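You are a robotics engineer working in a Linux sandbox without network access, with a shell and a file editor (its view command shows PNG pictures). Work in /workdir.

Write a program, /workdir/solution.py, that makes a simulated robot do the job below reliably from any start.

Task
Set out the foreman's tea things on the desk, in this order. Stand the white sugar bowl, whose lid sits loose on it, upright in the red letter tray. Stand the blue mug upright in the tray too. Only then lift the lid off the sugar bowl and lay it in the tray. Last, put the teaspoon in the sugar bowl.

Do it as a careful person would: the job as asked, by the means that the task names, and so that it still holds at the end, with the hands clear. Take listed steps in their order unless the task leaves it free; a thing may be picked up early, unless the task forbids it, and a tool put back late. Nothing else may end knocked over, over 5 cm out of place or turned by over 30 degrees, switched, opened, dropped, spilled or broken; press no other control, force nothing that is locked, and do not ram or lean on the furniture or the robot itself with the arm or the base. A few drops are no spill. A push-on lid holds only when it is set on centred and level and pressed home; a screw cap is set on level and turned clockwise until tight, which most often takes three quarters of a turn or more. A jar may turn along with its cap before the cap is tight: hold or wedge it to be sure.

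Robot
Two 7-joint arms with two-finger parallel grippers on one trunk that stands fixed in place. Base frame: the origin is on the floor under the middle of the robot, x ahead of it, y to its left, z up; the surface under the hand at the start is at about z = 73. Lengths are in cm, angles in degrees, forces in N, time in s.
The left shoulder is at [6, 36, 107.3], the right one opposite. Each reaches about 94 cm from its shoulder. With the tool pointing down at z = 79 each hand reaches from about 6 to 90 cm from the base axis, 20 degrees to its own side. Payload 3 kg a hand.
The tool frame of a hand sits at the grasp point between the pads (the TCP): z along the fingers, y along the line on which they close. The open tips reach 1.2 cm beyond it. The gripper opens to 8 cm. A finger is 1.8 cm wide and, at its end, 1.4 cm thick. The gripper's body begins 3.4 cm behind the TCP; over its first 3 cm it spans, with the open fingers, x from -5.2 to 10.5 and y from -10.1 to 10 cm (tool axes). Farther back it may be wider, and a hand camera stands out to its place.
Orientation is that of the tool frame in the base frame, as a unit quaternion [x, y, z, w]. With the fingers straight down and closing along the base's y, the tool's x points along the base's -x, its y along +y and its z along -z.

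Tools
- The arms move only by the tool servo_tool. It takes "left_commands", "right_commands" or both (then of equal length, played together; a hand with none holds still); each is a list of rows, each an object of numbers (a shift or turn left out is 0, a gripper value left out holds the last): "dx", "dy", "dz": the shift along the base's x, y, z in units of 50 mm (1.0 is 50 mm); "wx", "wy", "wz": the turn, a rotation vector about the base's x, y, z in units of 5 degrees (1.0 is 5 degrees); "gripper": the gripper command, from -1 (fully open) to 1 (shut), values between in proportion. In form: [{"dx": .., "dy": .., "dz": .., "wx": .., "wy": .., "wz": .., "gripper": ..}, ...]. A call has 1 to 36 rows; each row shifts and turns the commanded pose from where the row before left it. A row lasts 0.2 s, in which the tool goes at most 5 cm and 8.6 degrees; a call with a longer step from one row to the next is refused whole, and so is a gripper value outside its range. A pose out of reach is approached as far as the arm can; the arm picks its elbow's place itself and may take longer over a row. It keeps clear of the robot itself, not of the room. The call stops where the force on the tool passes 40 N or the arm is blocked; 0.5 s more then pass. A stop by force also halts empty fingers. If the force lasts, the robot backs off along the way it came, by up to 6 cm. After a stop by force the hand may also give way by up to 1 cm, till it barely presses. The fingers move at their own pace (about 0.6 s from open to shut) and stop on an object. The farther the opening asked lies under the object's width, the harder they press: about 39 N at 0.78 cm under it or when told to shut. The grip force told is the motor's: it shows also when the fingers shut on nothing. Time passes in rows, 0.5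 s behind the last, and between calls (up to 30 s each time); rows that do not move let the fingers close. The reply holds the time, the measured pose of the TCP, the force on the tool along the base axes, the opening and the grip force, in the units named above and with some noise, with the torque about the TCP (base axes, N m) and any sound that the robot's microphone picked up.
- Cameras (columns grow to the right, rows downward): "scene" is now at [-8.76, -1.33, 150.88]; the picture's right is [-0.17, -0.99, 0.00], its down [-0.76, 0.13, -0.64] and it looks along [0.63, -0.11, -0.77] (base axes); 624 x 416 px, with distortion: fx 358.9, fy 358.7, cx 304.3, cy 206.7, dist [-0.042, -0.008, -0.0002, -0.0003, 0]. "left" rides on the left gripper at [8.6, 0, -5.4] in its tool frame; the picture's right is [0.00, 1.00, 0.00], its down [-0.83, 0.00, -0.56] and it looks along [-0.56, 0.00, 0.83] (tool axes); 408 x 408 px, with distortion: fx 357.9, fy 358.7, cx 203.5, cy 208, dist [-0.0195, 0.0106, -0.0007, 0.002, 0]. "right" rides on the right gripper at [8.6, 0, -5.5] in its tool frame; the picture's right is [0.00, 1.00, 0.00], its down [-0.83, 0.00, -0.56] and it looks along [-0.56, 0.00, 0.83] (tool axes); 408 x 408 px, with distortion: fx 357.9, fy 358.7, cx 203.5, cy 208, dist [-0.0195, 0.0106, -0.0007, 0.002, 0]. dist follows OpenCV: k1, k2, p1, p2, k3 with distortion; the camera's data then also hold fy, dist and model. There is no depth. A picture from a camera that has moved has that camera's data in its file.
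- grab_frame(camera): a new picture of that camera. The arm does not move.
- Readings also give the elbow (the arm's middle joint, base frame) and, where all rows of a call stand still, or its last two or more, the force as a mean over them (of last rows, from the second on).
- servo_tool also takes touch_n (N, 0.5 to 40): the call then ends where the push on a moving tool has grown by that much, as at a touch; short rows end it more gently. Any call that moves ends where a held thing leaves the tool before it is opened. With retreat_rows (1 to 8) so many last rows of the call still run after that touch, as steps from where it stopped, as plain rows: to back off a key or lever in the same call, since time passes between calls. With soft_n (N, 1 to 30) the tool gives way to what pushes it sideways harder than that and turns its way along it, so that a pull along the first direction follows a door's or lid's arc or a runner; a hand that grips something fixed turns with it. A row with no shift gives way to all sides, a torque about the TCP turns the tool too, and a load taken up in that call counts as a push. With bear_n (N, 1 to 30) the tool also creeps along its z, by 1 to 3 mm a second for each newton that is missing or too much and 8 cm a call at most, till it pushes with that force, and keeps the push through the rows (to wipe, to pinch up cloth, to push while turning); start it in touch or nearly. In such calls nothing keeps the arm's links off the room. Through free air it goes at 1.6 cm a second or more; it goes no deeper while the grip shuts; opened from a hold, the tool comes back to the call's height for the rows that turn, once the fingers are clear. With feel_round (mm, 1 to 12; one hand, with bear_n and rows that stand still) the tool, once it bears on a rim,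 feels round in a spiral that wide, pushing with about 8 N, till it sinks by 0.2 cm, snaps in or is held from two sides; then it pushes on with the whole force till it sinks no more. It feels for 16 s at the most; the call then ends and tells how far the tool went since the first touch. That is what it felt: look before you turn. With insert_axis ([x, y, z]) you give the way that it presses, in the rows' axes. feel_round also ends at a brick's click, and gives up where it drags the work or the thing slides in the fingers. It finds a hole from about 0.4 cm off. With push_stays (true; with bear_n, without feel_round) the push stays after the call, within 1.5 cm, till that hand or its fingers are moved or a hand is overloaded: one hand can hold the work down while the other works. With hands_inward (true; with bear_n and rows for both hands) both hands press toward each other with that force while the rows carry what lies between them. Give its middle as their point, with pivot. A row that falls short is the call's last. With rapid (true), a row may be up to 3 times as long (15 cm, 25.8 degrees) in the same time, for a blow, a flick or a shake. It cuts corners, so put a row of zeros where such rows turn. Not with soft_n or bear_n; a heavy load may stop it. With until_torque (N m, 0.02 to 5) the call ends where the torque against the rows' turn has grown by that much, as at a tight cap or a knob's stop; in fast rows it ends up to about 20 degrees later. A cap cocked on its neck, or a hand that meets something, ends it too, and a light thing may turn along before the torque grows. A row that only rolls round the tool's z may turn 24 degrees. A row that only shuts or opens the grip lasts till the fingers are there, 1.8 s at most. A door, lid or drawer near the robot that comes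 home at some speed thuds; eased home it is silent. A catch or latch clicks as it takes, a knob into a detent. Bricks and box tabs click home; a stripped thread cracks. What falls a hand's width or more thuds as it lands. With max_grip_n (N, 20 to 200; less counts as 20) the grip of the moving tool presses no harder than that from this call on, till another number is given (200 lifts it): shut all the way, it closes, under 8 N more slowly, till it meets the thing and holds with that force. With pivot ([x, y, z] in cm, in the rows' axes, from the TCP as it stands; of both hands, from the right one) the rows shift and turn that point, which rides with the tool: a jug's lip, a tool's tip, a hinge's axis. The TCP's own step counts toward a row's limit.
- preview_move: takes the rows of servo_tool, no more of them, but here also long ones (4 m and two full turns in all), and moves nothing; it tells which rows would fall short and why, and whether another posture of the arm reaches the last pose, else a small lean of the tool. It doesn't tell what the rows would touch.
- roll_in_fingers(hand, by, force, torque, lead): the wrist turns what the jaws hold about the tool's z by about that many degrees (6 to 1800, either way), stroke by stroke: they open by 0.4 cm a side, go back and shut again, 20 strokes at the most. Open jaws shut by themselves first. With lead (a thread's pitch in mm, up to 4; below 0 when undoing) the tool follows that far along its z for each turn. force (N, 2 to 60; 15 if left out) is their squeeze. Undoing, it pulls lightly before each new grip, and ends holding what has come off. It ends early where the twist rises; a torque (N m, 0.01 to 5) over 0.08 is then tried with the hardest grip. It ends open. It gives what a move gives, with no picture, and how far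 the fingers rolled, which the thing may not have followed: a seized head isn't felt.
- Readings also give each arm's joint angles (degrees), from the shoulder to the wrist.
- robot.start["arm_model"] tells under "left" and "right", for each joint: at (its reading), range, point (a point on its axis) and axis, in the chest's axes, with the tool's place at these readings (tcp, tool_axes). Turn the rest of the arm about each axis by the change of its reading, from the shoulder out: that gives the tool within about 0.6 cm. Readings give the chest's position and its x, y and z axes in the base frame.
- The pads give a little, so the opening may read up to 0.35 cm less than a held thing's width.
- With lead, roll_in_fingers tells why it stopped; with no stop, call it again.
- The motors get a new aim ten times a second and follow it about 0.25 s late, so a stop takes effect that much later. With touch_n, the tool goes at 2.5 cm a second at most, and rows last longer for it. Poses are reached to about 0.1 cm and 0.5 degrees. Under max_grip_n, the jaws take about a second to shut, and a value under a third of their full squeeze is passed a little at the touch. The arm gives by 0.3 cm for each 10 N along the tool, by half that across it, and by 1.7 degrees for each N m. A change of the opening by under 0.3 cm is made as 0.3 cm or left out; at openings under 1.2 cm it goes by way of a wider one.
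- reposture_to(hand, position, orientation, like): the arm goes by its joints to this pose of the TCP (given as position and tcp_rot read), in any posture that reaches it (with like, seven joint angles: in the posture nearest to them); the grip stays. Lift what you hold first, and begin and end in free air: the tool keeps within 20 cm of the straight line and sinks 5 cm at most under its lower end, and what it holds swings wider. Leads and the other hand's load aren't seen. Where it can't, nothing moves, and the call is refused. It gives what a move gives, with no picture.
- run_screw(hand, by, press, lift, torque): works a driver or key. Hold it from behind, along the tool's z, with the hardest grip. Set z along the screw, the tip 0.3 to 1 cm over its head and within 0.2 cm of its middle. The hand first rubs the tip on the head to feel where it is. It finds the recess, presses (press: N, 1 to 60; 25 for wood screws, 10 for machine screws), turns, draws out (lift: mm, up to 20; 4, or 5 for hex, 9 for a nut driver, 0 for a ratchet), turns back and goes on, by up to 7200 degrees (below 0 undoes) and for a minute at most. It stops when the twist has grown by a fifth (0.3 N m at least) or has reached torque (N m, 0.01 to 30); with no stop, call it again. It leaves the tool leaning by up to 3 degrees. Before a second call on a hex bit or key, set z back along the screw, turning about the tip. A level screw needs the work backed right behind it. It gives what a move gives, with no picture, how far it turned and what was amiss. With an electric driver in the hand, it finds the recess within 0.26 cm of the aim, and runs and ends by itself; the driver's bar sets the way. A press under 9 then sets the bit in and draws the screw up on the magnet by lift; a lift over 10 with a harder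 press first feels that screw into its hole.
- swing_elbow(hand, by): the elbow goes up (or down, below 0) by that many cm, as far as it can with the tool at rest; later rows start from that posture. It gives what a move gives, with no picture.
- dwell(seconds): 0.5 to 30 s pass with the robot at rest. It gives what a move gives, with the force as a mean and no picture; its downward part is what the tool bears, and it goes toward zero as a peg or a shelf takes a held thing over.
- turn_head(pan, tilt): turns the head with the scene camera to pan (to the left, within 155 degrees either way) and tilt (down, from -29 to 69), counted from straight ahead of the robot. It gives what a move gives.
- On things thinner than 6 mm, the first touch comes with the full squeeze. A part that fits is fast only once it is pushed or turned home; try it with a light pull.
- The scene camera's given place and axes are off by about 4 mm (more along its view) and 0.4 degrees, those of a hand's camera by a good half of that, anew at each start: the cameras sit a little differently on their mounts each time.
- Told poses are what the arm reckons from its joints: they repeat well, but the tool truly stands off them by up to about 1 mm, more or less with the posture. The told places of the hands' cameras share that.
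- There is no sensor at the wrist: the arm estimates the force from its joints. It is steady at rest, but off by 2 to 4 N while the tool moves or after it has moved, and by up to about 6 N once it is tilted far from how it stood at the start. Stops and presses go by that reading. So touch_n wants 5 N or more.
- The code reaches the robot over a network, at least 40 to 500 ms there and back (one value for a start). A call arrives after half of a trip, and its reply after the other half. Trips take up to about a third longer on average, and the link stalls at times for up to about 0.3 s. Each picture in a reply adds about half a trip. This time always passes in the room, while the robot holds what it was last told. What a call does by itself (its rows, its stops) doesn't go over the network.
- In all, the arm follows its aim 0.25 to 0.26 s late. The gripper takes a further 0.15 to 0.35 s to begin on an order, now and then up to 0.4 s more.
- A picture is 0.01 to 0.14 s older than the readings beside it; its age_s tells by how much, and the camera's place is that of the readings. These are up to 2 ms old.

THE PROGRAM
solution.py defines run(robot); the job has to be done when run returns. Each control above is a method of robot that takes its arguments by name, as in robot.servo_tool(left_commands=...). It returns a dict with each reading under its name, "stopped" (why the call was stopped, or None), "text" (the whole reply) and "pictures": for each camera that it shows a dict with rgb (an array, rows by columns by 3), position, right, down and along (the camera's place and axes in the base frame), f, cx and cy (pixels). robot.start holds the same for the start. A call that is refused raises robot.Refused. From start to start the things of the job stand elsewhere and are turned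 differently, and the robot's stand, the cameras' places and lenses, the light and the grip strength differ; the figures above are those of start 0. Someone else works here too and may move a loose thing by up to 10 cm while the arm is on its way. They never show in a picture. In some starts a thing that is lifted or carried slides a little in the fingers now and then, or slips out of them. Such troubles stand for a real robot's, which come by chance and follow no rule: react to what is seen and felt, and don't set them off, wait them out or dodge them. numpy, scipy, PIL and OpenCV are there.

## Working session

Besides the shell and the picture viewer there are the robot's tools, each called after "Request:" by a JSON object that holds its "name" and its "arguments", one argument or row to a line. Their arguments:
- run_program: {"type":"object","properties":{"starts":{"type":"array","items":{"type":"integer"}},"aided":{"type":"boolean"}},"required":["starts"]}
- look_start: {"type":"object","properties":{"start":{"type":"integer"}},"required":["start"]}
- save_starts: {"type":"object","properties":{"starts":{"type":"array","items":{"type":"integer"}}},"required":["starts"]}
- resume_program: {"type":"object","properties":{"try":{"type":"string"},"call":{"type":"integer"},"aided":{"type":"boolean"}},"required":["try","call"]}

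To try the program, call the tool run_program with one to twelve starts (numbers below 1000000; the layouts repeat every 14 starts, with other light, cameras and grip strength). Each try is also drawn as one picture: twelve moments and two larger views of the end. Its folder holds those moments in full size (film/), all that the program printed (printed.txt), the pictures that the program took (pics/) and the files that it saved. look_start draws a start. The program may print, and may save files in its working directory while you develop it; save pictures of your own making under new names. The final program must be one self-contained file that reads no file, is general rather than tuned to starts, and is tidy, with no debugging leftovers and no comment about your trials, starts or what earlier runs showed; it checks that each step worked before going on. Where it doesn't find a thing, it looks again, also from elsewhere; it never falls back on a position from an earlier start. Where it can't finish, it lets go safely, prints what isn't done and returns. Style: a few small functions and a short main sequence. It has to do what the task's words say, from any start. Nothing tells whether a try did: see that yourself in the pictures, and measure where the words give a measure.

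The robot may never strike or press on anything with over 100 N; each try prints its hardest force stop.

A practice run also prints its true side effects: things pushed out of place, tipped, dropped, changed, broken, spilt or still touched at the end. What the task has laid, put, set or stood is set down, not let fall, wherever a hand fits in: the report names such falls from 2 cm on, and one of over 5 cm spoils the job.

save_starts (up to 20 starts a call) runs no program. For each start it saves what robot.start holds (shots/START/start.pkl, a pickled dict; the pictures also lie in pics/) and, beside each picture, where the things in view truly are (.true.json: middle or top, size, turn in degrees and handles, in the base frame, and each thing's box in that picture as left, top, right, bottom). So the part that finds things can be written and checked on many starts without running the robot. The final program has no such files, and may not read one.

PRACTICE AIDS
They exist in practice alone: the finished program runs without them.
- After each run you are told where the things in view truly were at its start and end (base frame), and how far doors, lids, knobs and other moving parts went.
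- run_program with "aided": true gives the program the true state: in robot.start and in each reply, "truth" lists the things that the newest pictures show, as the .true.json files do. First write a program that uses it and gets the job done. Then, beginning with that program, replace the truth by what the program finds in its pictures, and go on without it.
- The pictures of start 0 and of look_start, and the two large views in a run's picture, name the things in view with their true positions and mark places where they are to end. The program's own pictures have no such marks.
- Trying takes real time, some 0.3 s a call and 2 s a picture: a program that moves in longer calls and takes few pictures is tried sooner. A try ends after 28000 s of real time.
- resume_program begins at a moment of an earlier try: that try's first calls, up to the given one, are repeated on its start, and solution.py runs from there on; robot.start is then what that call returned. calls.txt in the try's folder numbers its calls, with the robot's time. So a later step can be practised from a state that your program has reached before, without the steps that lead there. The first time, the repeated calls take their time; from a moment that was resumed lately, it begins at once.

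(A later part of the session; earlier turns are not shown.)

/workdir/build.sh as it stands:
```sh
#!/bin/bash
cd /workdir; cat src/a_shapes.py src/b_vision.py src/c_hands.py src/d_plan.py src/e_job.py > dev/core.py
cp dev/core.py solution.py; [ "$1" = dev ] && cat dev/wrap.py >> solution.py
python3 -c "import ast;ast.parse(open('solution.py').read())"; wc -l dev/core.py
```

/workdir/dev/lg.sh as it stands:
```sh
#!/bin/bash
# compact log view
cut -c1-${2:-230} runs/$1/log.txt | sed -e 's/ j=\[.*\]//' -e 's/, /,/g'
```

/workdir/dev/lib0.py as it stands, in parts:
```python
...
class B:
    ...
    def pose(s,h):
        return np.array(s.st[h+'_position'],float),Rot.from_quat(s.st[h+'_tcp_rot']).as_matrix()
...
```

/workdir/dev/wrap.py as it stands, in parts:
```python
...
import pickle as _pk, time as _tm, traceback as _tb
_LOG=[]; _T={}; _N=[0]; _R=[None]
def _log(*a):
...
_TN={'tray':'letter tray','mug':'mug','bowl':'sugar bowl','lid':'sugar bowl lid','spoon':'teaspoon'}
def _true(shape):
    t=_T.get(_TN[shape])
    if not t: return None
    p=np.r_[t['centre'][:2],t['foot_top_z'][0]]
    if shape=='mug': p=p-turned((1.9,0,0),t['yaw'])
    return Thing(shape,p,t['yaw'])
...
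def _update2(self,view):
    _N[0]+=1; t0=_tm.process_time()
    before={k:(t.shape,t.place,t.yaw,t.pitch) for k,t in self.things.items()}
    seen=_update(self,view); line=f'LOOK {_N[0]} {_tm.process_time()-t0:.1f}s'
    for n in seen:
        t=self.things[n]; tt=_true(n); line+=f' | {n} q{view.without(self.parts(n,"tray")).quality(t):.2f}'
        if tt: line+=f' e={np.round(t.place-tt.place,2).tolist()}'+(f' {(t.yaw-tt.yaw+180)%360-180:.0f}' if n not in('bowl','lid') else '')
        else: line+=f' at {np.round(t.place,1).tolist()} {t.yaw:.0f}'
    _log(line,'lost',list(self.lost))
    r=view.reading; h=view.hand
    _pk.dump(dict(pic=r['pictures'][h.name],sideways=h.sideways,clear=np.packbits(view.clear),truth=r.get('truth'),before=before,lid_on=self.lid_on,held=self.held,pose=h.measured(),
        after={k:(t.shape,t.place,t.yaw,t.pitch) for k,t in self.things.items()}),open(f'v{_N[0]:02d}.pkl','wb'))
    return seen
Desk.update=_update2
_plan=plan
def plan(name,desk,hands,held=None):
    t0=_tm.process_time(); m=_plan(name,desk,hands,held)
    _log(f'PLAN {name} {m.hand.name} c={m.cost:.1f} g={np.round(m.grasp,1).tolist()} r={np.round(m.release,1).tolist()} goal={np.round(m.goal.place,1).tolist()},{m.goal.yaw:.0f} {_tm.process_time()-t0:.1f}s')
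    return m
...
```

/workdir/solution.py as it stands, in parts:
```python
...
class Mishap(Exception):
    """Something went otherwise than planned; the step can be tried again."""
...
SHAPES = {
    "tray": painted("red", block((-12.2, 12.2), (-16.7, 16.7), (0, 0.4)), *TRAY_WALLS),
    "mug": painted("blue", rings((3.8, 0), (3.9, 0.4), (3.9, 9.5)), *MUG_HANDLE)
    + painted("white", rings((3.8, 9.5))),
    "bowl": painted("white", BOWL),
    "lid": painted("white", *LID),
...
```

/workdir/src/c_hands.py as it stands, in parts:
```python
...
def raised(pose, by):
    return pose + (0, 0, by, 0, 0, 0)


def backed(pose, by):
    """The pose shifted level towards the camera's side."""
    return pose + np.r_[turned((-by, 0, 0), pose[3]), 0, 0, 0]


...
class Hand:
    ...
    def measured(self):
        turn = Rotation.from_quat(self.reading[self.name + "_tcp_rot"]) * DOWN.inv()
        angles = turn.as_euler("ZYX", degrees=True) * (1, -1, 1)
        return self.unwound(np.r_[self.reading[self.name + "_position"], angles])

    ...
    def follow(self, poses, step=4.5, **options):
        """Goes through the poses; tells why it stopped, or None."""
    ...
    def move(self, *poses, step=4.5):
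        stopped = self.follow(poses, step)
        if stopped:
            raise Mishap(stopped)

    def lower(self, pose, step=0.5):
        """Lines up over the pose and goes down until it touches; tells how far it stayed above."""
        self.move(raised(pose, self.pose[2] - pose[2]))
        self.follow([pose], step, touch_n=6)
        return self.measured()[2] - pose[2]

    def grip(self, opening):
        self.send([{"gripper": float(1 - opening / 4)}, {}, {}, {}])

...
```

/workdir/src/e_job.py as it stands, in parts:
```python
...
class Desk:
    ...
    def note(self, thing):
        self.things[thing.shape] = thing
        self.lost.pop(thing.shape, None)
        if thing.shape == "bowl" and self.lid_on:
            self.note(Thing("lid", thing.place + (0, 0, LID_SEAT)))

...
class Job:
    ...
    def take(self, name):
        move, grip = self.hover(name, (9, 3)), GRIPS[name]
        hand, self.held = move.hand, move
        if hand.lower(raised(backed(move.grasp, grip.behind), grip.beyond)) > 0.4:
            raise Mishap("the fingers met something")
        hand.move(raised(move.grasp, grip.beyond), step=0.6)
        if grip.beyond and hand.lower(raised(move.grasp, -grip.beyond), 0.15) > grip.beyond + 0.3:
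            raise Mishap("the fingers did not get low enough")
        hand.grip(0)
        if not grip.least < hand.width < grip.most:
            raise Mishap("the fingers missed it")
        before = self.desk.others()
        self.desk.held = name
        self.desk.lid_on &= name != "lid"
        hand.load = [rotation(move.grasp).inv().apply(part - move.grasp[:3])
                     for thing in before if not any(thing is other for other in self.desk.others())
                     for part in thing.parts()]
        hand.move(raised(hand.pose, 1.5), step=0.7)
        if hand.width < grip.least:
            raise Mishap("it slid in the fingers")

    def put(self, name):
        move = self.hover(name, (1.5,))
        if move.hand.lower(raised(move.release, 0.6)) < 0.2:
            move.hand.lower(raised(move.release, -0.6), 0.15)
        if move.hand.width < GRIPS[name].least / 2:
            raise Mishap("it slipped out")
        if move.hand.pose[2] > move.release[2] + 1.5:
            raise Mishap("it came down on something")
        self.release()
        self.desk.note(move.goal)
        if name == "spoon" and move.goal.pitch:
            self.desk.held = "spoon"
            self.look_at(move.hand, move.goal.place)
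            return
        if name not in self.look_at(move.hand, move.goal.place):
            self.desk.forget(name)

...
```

View /workdir/dev/v.png

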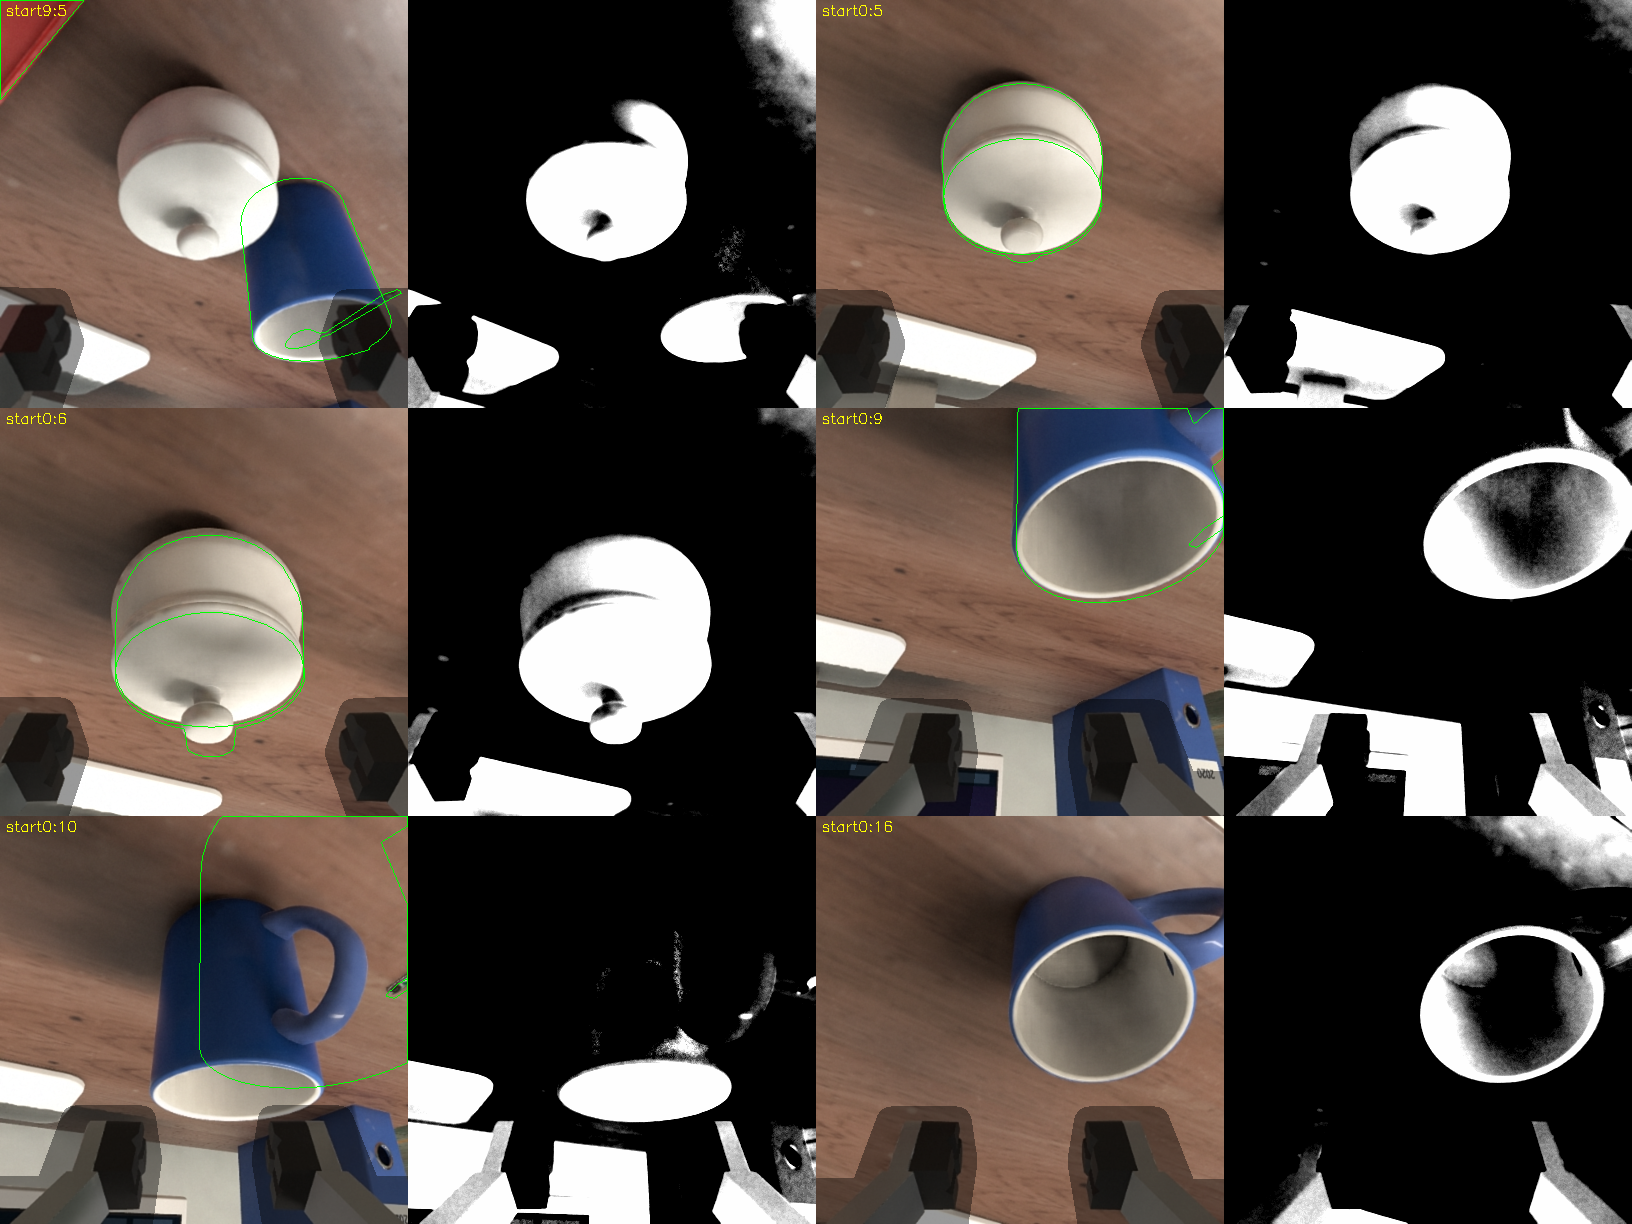

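```bash
cd /workdir; python3 - <<'E'
s=open('src/c_hands.py').read()
s=s.replace('''        """Lines up over the pose and goes down until it touches; tells how far it stayed above."""
        self.move(raised(pose, self.pose[2] - pose[2]))
        self.follow([pose], step, touch_n=6)
        return self.measured()[2] - pose[2]
''','''        """Lines up over the pose and goes down to it; tells whether a touch ended that."""
        self.move(raised(pose, self.pose[2] - pose[2]))
        return self.follow([pose], step, touch_n=6) is not None
''')
open('src/c_hands.py','w').write(s)
s=open('src/e_job.py').read()
s=s.replace('''        if hand.lower(raised(backed(move.grasp, grip.behind), grip.beyond)) > 0.4:
            raise Mishap("the fingers met something")
        hand.move(raised(move.grasp, grip.beyond), step=0.6)
        if grip.beyond and hand.lower(raised(move.grasp, -grip.beyond), 0.15) > grip.beyond + 0.3:
            raise Mishap("the fingers did not get low enough")
''','''        if hand.lower(raised(backed(move.grasp, grip.behind), grip.beyond)):
            raise Mishap("the fingers met something")
        hand.move(raised(move.grasp, grip.beyond), step=0.6)
        hand.lower(raised(move.grasp, -grip.beyond), 0.15)
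        if hand.pose[2] > move.grasp[2] + 0.3:
            raise Mishap("the fingers did not get low enough")
''')
s=s.replace('''        if move.hand.lower(raised(move.release, 0.6)) < 0.2:
            move.hand.lower(raised(move.release, -0.6), 0.15)''','''        if not move.hand.lower(raised(move.release, 0.7)):
            move.hand.lower(raised(move.release, -0.6), 0.15)''')
open('src/e_job.py','w').write(s)
s=open('dev/wrap.py').read()
s=s.replace('''open(f'v{_N[0]:02d}.pkl','wb'))
''','''open(f'v{_N[0]:02d}.pkl','wb'))
    if _CHEAT:
        now={t['name'] for t in r.get('truth')}
        for n in SHAPES:
            if n!=self.held and (_TN[n] in now or (n in before and n in self.lost)) and not(n=='lid' and self.lid_on) and not (n=='spoon' and _T[_TN[n]]['tilt']>20):
                t=_true(n); self.note(replace(t,yaw=0) if n in('bowl','lid') else t); seen.add(n)
''')
s=s.replace("_LOG=[];","_CHEAT=False; _LOG=[];")
open('dev/wrap.py','w').write(s)
E
sed -i 's|^python3 -c|[ "$2" = cheat ] \&\& echo "_CHEAT=True" >> solution.py\npython3 -c|' build.sh; ./build.sh dev cheat
```

```text
835 dev/core.py
```

Request:
{"name": "run_program", "arguments": {
  "starts": [0,1,4,5,6,7],
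  "aided": true
}}

```text
start 0: the program ran to its end; ended at 277 s after 143 calls; force stops 0; side effects: mug was let fall 4 cm into its place; picture: runs/008_start0/film.png
truly, at the start (base frame, cm): sugar bowl middle [73.0, 3.0, 76.2], turned 180.0 degrees; card tray top [68.6, -41.1, 73.4], turned 170.0 degrees; mug middle [66.2, 22.2, 77.7], turned 176.0 degrees; sugar bowl lid middle [73.0, 3.0, 80.6], turned 180.0 degrees; teaspoon middle [65.2, 34.4, 73.7], turned -170.0 degrees; letter tray middle [68.6, -41.1, 76.2], turned 170.0 degrees
truly, at the end (base frame, cm): sugar bowl middle [75.4, -32.9, 76.6], turned 178.0 degrees; card tray top [68.5, -41.5, 73.4], turned 171.0 degrees; mug middle [67.9, -54.8, 78.1], turned -157.0 degrees; sugar bowl lid middle [62.9, -38.6, 75.2], turned 177.0 degrees; teaspoon middle [76.2, -35.6, 79.2], turned 104.0 degrees
truly, parts that move: monitor power button slides from 0 (shut) to 2 (open) mm: -0 at the start, -0 to -0 on the way, -0 at the end; top foremans desk drawer slides from 0 (shut) to 525 (open) mm: 0 at the start, 0 to 0 on the way, 0 at the end; middle foremans desk drawer slides from 0 (shut) to 525 (open) mm: 0 at the start, 0 to 0 on the way, 0 at the end; desk phone zero key slides from 0 (shut) to 2 (open) mm: -0 at the start, -0 to -0 on the way, -0 at the end; desk phone nine key slides from 0 (shut) to 2 (open) mm: -0 at the start, -0 to -0 on the way, -0 at the end
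bowl: stopped in row 9 (right hand): the held thing left the tool; the commanded pose is now the measured one
mug: it came down on something
spoon: stopped in row 5 (left hand): the held thing left the tool; the commanded pose is now the measured one

start 1: the program ran to its end; ended at 231 s after 107 calls; force stops 0; side effects: none; picture: runs/008_start1/film.png
truly, at the start (base frame, cm): sugar bowl middle [73.0, 13.0, 76.2], turned 180.0 degrees; card tray top [73.1, -27.0, 73.4], turned 10.0 degrees; mug middle [76.1, 48.8, 77.7], turned -43.0 degrees; sugar bowl lid middle [73.0, 13.0, 80.6], turned 180.0 degrees; teaspoon middle [78.3, 30.0, 73.7], turned 140.0 degrees; letter tray middle [73.1, -27.0, 76.2], turned 10.0 degrees; handset middle [103.4, -31.7, 79.6], turned -100.0 degrees
truly, at the end (base frame, cm): sugar bowl middle [76.8, -16.5, 76.6], turned -178.0 degrees; card tray top [73.1, -27.0, 73.4], turned 10.0 degrees; mug middle [66.8, -19.7, 78.1], turned -52.0 degrees; sugar bowl lid middle [74.2, -32.9, 75.2], turned -178.0 degrees; teaspoon middle [78.9, -18.5, 79.2], turned 136.0 degrees
truly, parts that move: desk phone zero key slides from 0 (shut) to 2 (open) mm: -0 at the start, -0 to -0 on the way, -0 at the end; monitor power button slides from 0 (shut) to 2 (open) mm: -0 at the start, -0 to -0 on the way, -0 at the end; top foremans desk drawer slides from 0 (shut) to 525 (open) mm: 0 at the start, 0 to 0 on the way, 0 at the end; middle foremans desk drawer slides from 0 (shut) to 525 (open) mm: 0 at the start, 0 to 0 on the way, 0 at the end

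start 4: the program ran to its end; ended at 202 s after 97 calls; force stops 0; side effects: none; picture: runs/008_start4/film.png
truly, at the start (base frame, cm): sugar bowl middle [73.0, 13.0, 76.2], turned 180.0 degrees; card tray top [70.9, -12.6, 73.4], turned 84.0 degrees; mug middle [91.3, 24.2, 77.7], turned 107.0 degrees; sugar bowl lid middle [73.0, 13.0, 80.6], turned 180.0 degrees; teaspoon middle [60.2, 8.0, 73.7], turned -164.0 degrees; letter tray middle [70.9, -12.6, 76.2], turned 84.0 degrees
truly, at the end (base frame, cm): sugar bowl middle [61.3, -11.7, 76.6], turned 166.0 degrees; card tray top [70.9, -12.7, 73.4], turned 83.0 degrees; mug middle [80.7, -17.8, 78.1], turned 58.0 degrees; sugar bowl lid middle [73.3, -10.0, 75.2], turned 150.0 degrees; teaspoon middle [60.3, 7.1, 73.7], turned -169.0 degrees
truly, parts that move: monitor power button slides from 0 (shut) to 2 (open) mm: -0 at the start, -0 to -0 on the way, -0 at the end; top foremans desk drawer slides from 0 (shut) to 525 (open) mm: 0 at the start, 0 to 0 on the way, 0 at the end; middle foremans desk drawer slides from 0 (shut) to 525 (open) mm: 0 at the start, 0 to 0 on the way, 0 at the end
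mug: stopped in row 11 (left hand): the held thing left the tool; the commanded pose is now the measured one
spoon: the fingers missed it
spoon: there is no room for the hand
spoon: there is no room for the hand
spoon: there is no room for the hand
spoon: there is no room for the hand
spoon: there is no room for the hand
spoon: there is no room for the hand
spoon: there is no room for the hand
Not done: the teaspoon is not in the sugar bowl

start 5: the program ran to its end; ended at 164 s after 73 calls; force stops 0; side effects: none; picture: runs/008_start5/film.png
truly, at the start (base frame, cm): sugar bowl middle [73.0, 3.0, 76.2], turned 180.0 degrees; card tray top [73.7, -16.9, 73.4], turned 87.0 degrees; mug middle [59.6, 11.6, 77.7], turned 85.0 degrees; sugar bowl lid middle [73.0, 3.0, 80.6], turned -180.0 degrees; teaspoon middle [84.6, 9.0, 73.7], turned -91.0 degrees; letter tray middle [73.7, -16.9, 76.2], turned 87.0 degrees
truly, at the end (base frame, cm): sugar bowl middle [64.4, -11.0, 76.6], turned -135.0 degrees; card tray top [73.7, -16.9, 73.4], turned 88.0 degrees; mug middle [82.9, -20.8, 78.1], turned 89.0 degrees; sugar bowl lid middle [67.5, -22.6, 75.2], turned -135.0 degrees; teaspoon middle [89.8, 17.3, 73.7], turned -96.0 degrees
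truly, parts that move: monitor power button slides from 0 (shut) to 2 (open) mm: -0 at the start, -0 to -0 on the way, -0 at the end; top foremans desk drawer slides from 0 (shut) to 525 (open) mm: 0 at the start, 0 to 0 on the way, 0 at the end; middle foremans desk drawer slides from 0 (shut) to 525 (open) mm: 0 at the start, 0 to 0 on the way, 0 at the end
spoon: there is no room for the hand
spoon: there is no room for the hand
spoon: there is no room for the hand
spoon: there is no room for the hand
spoon: there is no room for the hand
spoon: there is no room for the hand
spoon: there is no room for the hand
spoon: there is no room for the hand
Not done: the teaspoon is not in the sugar bowl

start 6: the program ran to its end; ended at 207 s after 91 calls; force stops 0; side effects: none; picture: runs/008_start6/film.png
truly, at the start (base frame, cm): sugar bowl middle [73.0, 8.0, 76.2], turned 180.0 degrees; card tray top [69.2, -20.1, 73.4], turned 85.0 degrees; mug middle [67.3, 37.7, 77.7], turned -2.0 degrees; sugar bowl lid middle [73.0, 8.0, 80.6], turned -180.0 degrees; teaspoon middle [81.6, 32.2, 73.7], turned -5.0 degrees; letter tray middle [69.2, -20.1, 76.2], turned 85.0 degrees
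truly, at the end (base frame, cm): sugar bowl middle [59.6, -19.3, 76.6], turned 180.0 degrees; card tray top [69.2, -20.1, 73.4], turned 85.0 degrees; mug middle [79.1, -25.0, 78.1], turned 58.0 degrees; sugar bowl lid middle [71.4, -17.4, 75.2], turned 165.0 degrees; teaspoon middle [73.1, 36.2, 73.7], turned -4.0 degrees
truly, parts that move: monitor power button slides from 0 (shut) to 2 (open) mm: -0 at the start, -0 to -0 on the way, -0 at the end; top foremans desk drawer slides from 0 (shut) to 525 (open) mm: 0 at the start, 0 to 0 on the way, 0 at the end; middle foremans desk drawer slides from 0 (shut) to 525 (open) mm: 0 at the start, 0 to 0 on the way, 0 at the end; desk phone zero key slides from 0 (shut) to 2 (open) mm: -0 at the start, -0 to -0 on the way, -0 at the end
spoon: there is no room for the hand
spoon: there is no room for the hand
spoon: there is no room for the hand
spoon: there is no room for the hand
spoon: there is no room for the hand
spoon: there is no room for the hand
spoon: there is no room for the hand
spoon: there is no room for the hand
Not done: the teaspoon is not in the sugar bowl

start 7: the program ran to its end; ended at 174 s after 88 calls; force stops 0; side effects: none; picture: runs/008_start7/film.png
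truly, at the start (base frame, cm): sugar bowl middle [73.0, 8.0, 76.2], turned 180.0 degrees; card tray top [66.8, -19.8, 73.4], turned -178.0 degrees; mug middle [66.6, 24.6, 77.7], turned 132.0 degrees; sugar bowl lid middle [73.0, 8.0, 80.6], turned -180.0 degrees; teaspoon middle [70.8, 39.9, 73.7], turned 149.0 degrees; letter tray middle [66.8, -19.8, 76.2], turned -178.0 degrees
truly, at the end (base frame, cm): sugar bowl middle [61.0, -10.4, 76.6], turned 135.0 degrees; card tray top [66.8, -19.8, 73.4], turned -178.0 degrees; mug middle [70.9, -11.0, 78.1], turned -123.0 degrees; sugar bowl lid middle [64.2, -25.9, 75.2], turned 135.0 degrees; teaspoon middle [61.7, -13.4, 79.4], turned 104.0 degrees
truly, parts that move: top foremans desk drawer slides from 0 (shut) to 525 (open) mm: 0 at the start, 0 to 0 on the way, 0 at the end; middle foremans desk drawer slides from 0 (shut) to 525 (open) mm: 0 at the start, 0 to 0 on the way, 0 at the end
```

```bash
cd /workdir; dev/lg.sh 008_start0 250 | sed -n '18,200p' | grep -v "^LOOK" | cut -c1-190 | awk '/^PLAN/{k=$2$3$5; if(k==p)next; p=k} {print}' | head -110
```

```text
  33.1 r n=13  [70.49,1.73,88.5,30.16,9.68,-0.23] F=[0.3,0.0,0.6] w=8.01  
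PLAN bowl right c=1.7 g=[72.8,2.9,79.4,30.0,10.0,0.0] r=[75.4,-32.7,79.8,30.0,10.0,0.0] goal=[75.6,-32.6,73.4],0 0.1s
  35.3 r n=2  [70.5,1.65,84.57,30.03,9.96,-0.06] F=[-0.9,0.5,0.8] w=8.01  
  38.4 r n=10 T [70.48,1.65,79.91,30.15,9.82,-0.15] F=[1.0,0.8,-0.5] w=8.01  
  40.0 r n=5  [72.73,2.94,79.97,30.15,9.82,-0.15] F=[1.1,0.4,-0.5] w=8.01  
  41.7 r n=6 T [72.79,2.84,79.19,30.04,9.94,-0.17] F=[0.4,0.4,0.4] w=8.01  
  43.5 r n=4  [72.76,2.96,79.22,30.13,10.13,0.12] F=[-1.3,1.0,2.9] w=7.89  
  44.6 r n=3  [72.74,2.9,80.61,30.03,9.96,-0.06] F=[-0.4,0.6,-4.0] w=7.89  
  46.9 r n=15  [74.14,-16.17,86.52,30.13,10.24,0.09] F=[0.6,0.5,-2.4] w=0.0 STOP stopped in row 9 (right hand): the held thing left the tool; the comma 
MISHAP <run_path>.Mishap: stopped in row 9 (right hand): the held thing left the tool; the commanded pose is now the measured one
  48.3 r n=4  [74.19,-16.17,86.52,30.14,10.21,-0.02] F=[-0.8,-1.1,-1.7] w=0.0  
RELEASE bowl {'name': 'sugar bowl','centre': [73.8,-9.4,76.2],'size': [8.9,8.9,6.5],'yaw': 179.0,'tilt': 0,'foot_top_z': [73.0,79.5]}
  50.2 r n=4  [74.19,-16.17,86.52,30.14,10.21,-0.02] F=[-0.9,-1.2,-1.6] w=8.01  
  51.8 r n=5  [71.87,-17.47,86.87,30.14,10.32,-0.05] F=[-0.2,-0.2,-1.4] w=8.01  
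  53.2 r n=4  [71.95,-17.53,93.89,30.14,10.32,-0.05] F=[0.5,-0.4,-1.0] w=8.01  
  56.4 r n=13  [34.94,-48.08,107.93,0.23,0.23,0.23] F=[-0.2,-1.1,0.5] w=8.01  
  60.5 l n=14  [68.5,5.23,98.04,-26.24,-0.2,-0.16] F=[1.5,-2.4,0.0] w=7.97  
PLAN bowl right c=1.0 g=[73.8,-9.4,79.4,30.0,0.0,0.0] r=[75.6,-32.6,79.8,30.0,0.0,0.0] goal=[75.6,-32.6,73.4],0 0.2s
  65.3 l n=14  [35.12,47.97,107.95,0.0,-0.11,0.11] F=[1.4,-0.4,0.8] w=7.97  
  68.7 r n=14  [71.48,-10.79,88.39,30.13,-0.08,0.14] F=[-0.1,-1.0,-0.5] w=8.01  
  70.1 r n=2  [71.5,-10.77,84.3,30.13,0.03,0.11] F=[0.4,0.4,0.6] w=8.01  
  73.3 r n=10 T [71.52,-10.8,79.82,30.13,0.03,0.11] F=[-0.1,0.5,-1.3] w=8.01  
  74.9 r n=5  [73.77,-9.5,79.77,30.13,0.03,0.11] F=[0.2,1.0,0.5] w=8.01  
  76.6 r n=6 T [73.78,-9.46,79.12,30.16,0.14,0.08] F=[-0.4,-0.4,1.4] w=8.01  
  78.4 r n=4  [73.8,-9.46,79.11,29.91,0.17,0.19] F=[0.8,-0.5,1.8] w=7.94  
  79.5 r n=3  [73.77,-9.5,80.47,29.91,0.06,0.22] F=[0.5,0.1,-2.8] w=7.94  
  82.2 r n=10  [75.55,-32.62,87.3,30.02,0.06,0.22] F=[0.9,0.5,-2.7] w=7.94  
  86.0 r n=14 T [75.57,-32.74,80.44,29.91,0.06,0.22] F=[-0.8,-0.1,-1.9] w=7.94  
  88.3 r n=9 T [75.6,-32.75,79.52,29.91,0.14,0.08] F=[-1.2,-1.3,1.5] w=7.92  
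RELEASE bowl {'name': 'sugar bowl','centre': [75.7,-32.7,76.7],'size': [8.9,8.9,6.5],'yaw': 179.0,'tilt': 0,'foot_top_z': [73.4,79.9]}
  90.1 r n=4  [75.58,-32.75,79.53,29.91,0.06,0.22] F=[-0.9,-0.6,-0.9] w=8.01  
  91.7 r n=5  [73.36,-34.02,79.6,29.91,0.06,0.22] F=[0.5,2.6,-0.6] w=8.01  
  93.0 r n=4  [73.34,-34.0,86.56,29.91,0.06,0.22] F=[1.9,-0.4,-1.9] w=8.01  
  94.4 r n=4  [70.56,-32.97,98.04,2.63,0.23,0.22] F=[-0.9,-0.9,-0.8] w=8.01  
PLAN mug right c=5.1 g=[69.5,18.6,81.4,30.0,25.0,0.0] r=[73.9,-54.8,81.8,34.0,25.0,0.0] goal=[72.3,-51.5,73.4],180 1.9s
  100.0 r n=14  [69.41,18.47,90.55,29.76,24.87,0.08] F=[-0.3,-1.4,1.4] w=8.01  
  101.7 r n=4  [69.45,18.45,90.49,29.77,25.03,0.16] F=[0.6,-1.1,-0.1] w=3.59  
  103.1 r n=2  [69.43,18.42,86.51,29.77,25.03,0.16] F=[-0.8,-0.9,-0.5] w=3.59  
  106.3 r n=11 T [69.44,18.43,81.42,29.76,24.87,0.08] F=[-1.2,-0.8,-0.5] w=3.59  
  108.1 r n=4  [69.47,18.45,81.48,29.56,24.96,0.47] F=[-0.8,0.7,1.5] w=0.56  
  109.2 r n=3  [69.46,18.41,82.88,29.95,24.97,-0.1] F=[-0.2,0.6,-3.4] w=0.54  
  117.1 r n=36  [71.76,-55.05,89.27,33.66,25.17,0.23] F=[-0.6,-1.0,-4.9] w=0.58  
  118.6 r n=1  [73.83,-55.04,88.9,33.78,25.17,0.21] F=[-1.8,-0.2,-4.1] w=0.58  
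  119.8 r n=1  [73.88,-55.28,88.92,33.66,25.17,0.23] F=[0.2,0.8,-3.7] w=0.58  
  123.0 r n=13 T [73.86,-55.37,83.62,33.66,25.17,0.23] F=[0.1,-0.4,-3.8] w=0.58 STOP stopped in row 13 (right hand): the force on the tool changed by as mu 
MISHAP <run_path>.Mishap: it came down on something
  125.2 r n=4  [73.89,-55.31,83.63,33.77,25.06,0.24] F=[0.4,-1.4,-2.7] w=0.58  
  126.8 r n=36  [67.51,-55.17,89.3,33.64,25.31,0.32] F=[-0.7,-1.0,-0.8] w=0.0 STOP stopped in row 6 (right hand): the held thing left the tool; the comma 
RELEASE mug {'name': 'mug','centre': [67.9,-54.8,78.1],'size': [11.6,7.8,9.5],'yaw': -157.0,'tilt': 0,'foot_top_z': [73.4,82.9],'handles': [[62.9,-56.9,78.9]]}
  128.6 r n=4  [67.51,-55.21,89.3,33.64,25.31,0.32] F=[-0.4,-1.1,-0.9] w=3.6  
  129.9 r n=4  [67.5,-55.21,96.3,33.66,25.17,0.23] F=[1.3,-0.1,-2.3] w=3.6  
  132.6 r n=9  [35.0,-47.97,107.98,0.0,0.11,-0.11] F=[0.3,-0.9,-0.4] w=3.6  
  135.9 l n=10  [63.19,23.27,98.0,-12.52,-0.25,0.2] F=[0.7,-1.8,1.6] w=7.97  
PLAN lid right c=0.9 g=[75.4,-32.9,82.6,30.0,0.0,0.0] r=[62.9,-38.5,76.8,30.0,0.0,0.0] goal=[62.9,-38.5,73.4],0 0.2s
  139.9 l n=10  [35.11,47.93,107.96,0.0,-0.23,0.11] F=[0.4,-1.7,1.1] w=7.97  
  142.8 r n=12  [75.45,-32.85,91.63,29.91,-0.08,0.14] F=[0.8,-1.0,-0.1] w=3.6  
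  144.6 r n=4  [75.43,-32.83,91.5,29.91,0.03,0.11] F=[0.9,0.0,0.3] w=4.61  
  146.2 r n=2  [75.49,-32.86,86.4,29.91,0.03,0.11] F=[0.2,1.2,-1.7] w=4.61  
  148.9 r n=8 T [75.47,-32.82,82.55,29.91,0.03,0.11] F=[-0.9,-1.0,-0.2] w=4.61  
  150.7 r n=4  [75.47,-32.84,82.55,29.91,0.03,0.11] F=[-1.1,-1.2,0.0] w=1.89  
  151.9 r n=3  [75.5,-32.85,84.01,29.91,0.03,0.11] F=[0.2,0.2,-2.3] w=1.89  
  154.1 r n=8  [62.93,-38.47,83.56,29.91,0.03,0.11] F=[0.2,-0.4,-2.3] w=1.89  
  157.6 r n=13 T [62.98,-38.49,77.46,29.91,0.03,0.11] F=[-0.1,1.2,-1.6] w=1.89  
  159.7 r n=9 T [63.02,-38.56,76.77,29.91,0.03,0.11] F=[0.3,1.0,0.7] w=1.89 STOP stopped in row 8 (right hand): the force on the tool changed by as muc 
RELEASE lid {'name': 'sugar bowl lid','centre': [63.0,-38.6,75.2],'size': [7.8,7.8,3.6],'yaw': 177.0,'tilt': 0,'foot_top_z': [73.4,77.0],'handles': [[63.0,-38.6,76.6]]}
  161.5 r n=4  [62.95,-38.54,76.77,29.91,0.03,0.11] F=[0.7,-0.1,0.4] w=4.57  
  162.9 r n=4  [62.89,-38.49,83.76,29.91,0.03,0.11] F=[0.7,0.0,-1.7] w=4.57  
  164.6 r n=5  [57.81,-38.27,97.98,-2.18,-0.11,-0.0] F=[-0.5,-0.2,-0.9] w=4.57  
PLAN spoon left c=9.8 g=[64.7,34.3,74.2,10.0,0.0,0.0] r=[64.2,0.4,74.2,-60.0,0.0,0.0] goal=[64.5,0.0,73.0],120 1.8s
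  168.8 r n=7  [34.94,-47.96,108.02,-0.11,0.34,-0.34] F=[0.1,0.9,-0.7] w=4.57  
  172.3 l n=11  [64.75,34.38,83.23,10.1,-0.22,0.13] F=[1.9,-2.8,0.8] w=7.97  
  174.5 l n=4  [64.75,34.38,83.24,10.1,-0.22,0.13] F=[2.0,-2.9,0.7] w=2.62  
  178.4 l n=2  [64.68,34.25,78.07,10.1,-0.22,0.13] F=[3.6,1.2,0.9] w=2.62  
  184.1 l n=7 T [64.7,34.35,74.58,10.1,-0.22,0.13] F=[0.3,-1.2,-0.1] w=2.62  
  185.8 l n=6 T [64.67,34.29,74.25,10.1,-0.23,0.02] F=[1.3,-0.9,1.1] w=2.62 STOP stopped in row 6 (left hand): the force on the tool changed by as much 
  187.5 l n=4  [64.68,34.29,74.25,10.1,-0.22,0.13] F=[1.4,-0.8,1.2] w=0.48  
  188.7 l n=3  [64.72,34.28,75.75,10.1,-0.22,0.13] F=[1.4,-1.1,-0.5] w=0.48  
  192.3 l n=15  [64.49,23.31,75.78,-12.74,0.08,0.35] F=[0.8,0.4,2.2] w=0.0 STOP stopped in row 5 (left hand): the held thing left the tool; the comman 
MISHAP <run_path>.Mishap: stopped in row 5 (left hand): the held thing left the tool; the commanded pose is now the measured one
  193.6 l n=4  [64.49,23.28,75.79,-12.74,0.08,0.35] F=[1.4,-1.0,2.6] w=0.0  
RELEASE spoon {'name': 'teaspoon','centre': [65.8,26.7,73.7],'size': [14.0,2.9,1.4],'yaw': 162.0,'tilt': 5,'foot_top_z': [72.9,74.5],'handles': [[67.6,26.1,73.7]]}
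  195.4 l n=4  [64.49,23.29,75.79,-12.74,0.08,0.35] F=[1.3,-1.0,2.6] w=2.6  
  196.2 l n=1  [64.5,23.3,76.17,-12.74,0.08,0.35] F=[0.8,-1.4,1.1] w=2.6  
  197.5 l n=4  [64.46,23.32,83.11,-12.74,0.08,0.35] F=[1.9,-0.3,-0.5] w=2.6  
  199.2 l n=5  [60.2,34.57,98.02,-1.49,0.12,-0.11] F=[-0.5,-0.8,-1.5] w=2.6  
PLAN spoon left c=9.7 g=[65.3,26.9,74.1,-18.0,0.0,0.0] r=[64.2,0.4,74.2,-60.0,0.0,0.0] goal=[64.5,0.0,73.0],120 2.0s
  205.0 l n=5  [65.27,26.83,83.11,-17.95,0.23,0.04] F=[0.5,-3.0,0.1] w=2.6  
  207.9 l n=2  [65.32,26.85,77.92,-17.95,0.24,-0.08] F=[2.9,-2.0,0.8] w=2.6  
  212.9 l n=7 T [65.32,26.85,74.5,-17.95,0.24,-0.08] F=[0.6,-2.1,1.6] w=2.6  
  214.4 l n=6 T [65.29,26.86,74.28,-17.95,0.23,0.04] F=[1.0,-1.2,1.6] w=2.6 STOP stopped in row 5 (left hand): the force on the tool changed by as much 
  216.2 l n=4  [65.29,26.85,74.28,-17.95,0.23,0.04] F=[1.1,-1.1,1.5] w=0.48  
  217.4 l n=3  [65.3,26.85,75.76,-17.95,0.23,0.04] F=[0.9,-1.0,-1.1] w=0.48  
  222.3 l n=12  [64.2,0.46,75.66,-60.0,-0.21,0.14] F=[1.9,-1.0,0.0] w=0.48  
  225.2 l n=2 T [64.2,0.49,74.88,-59.9,-0.1,-0.06] F=[1.1,-2.2,2.2] w=0.48  
  227.3 l n=9 T [64.26,0.43,74.29,-59.9,-0.1,-0.06] F=[1.8,-1.4,2.7] w=0.48 STOP stopped in row 8 (left hand): the force on the tool changed by as much 
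RELEASE spoon {'name': 'teaspoon','centre': [64.5,0.0,73.7],'size': [14.0,2.9,1.4],'yaw': 120.0,'tilt': 3,'foot_top_z': [72.9,74.5],'handles': [[65.5,-1.7,73.7]]}
  229.1 l n=4  [64.21,0.44,74.28,-59.9,-0.1,-0.06] F=[2.2,-1.5,1.6] w=2.57  
  229.9 l n=1  [64.19,0.43,74.7,-59.9,-0.0,0.0] F=[0.5,-2.0,-0.8] w=2.57  
  231.2 l n=4  [64.15,0.46,81.72,-59.9,-0.0,0.0] F=[0.9,-1.6,0.0] w=2.57  
  232.9 l n=5  [60.14,2.64,98.03,-31.69,0.03,-0.11] F=[0.6,-2.5,0.1] w=2.57  
PLAN spoon right c=4.0 g=[65.6,-2.1,74.4,120.0,22.0,0.0] r=[76.4,-36.6,82.3,105.0,-34.0,0.0] goal=[76.3,-36.4,79.5],105 0.0s
  236.7 l n=14  [34.96,48.02,107.89,-0.23,-0.23,0.11] F=[1.9,-3.0,0.8] w=2.57  
  241.4 r n=21  [65.49,-2.13,83.37,120.01,22.07,-0.18] F=[0.6,0.0,-0.9] w=4.57  
  243.2 r n=4  [65.49,-2.25,83.39,119.92,21.96,-0.22] F=[1.2,-0.7,-0.8] w=2.58  
  246.6 r n=2  [65.53,-2.18,78.31,119.84,22.07,-0.15] F=[-0.1,0.0,-1.1] w=2.58  
  251.4 r n=7 T [65.49,-2.15,74.84,119.84,22.07,-0.15] F=[1.5,-0.6,-1.3] w=2.58  
  253.0 r n=6 T [65.58,-2.2,74.48,119.88,22.0,-0.05] F=[0.6,0.3,-2.4] w=2.58 STOP stopped in row 5 (right hand): the force on the tool changed by as muc 
  254.8 r n=4  [65.58,-2.19,74.48,119.85,21.98,-0.21] F=[0.7,0.5,-2.6] w=0.63  
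  255.9 r n=3  [65.57,-2.19,75.98,119.85,21.98,-0.21] F=[1.0,0.8,-2.6] w=0.63  
  259.7 r n=16  [76.44,-36.62,89.47,104.9,-33.76,-0.15] F=[-1.0,0.1,0.3] w=0.63  
```

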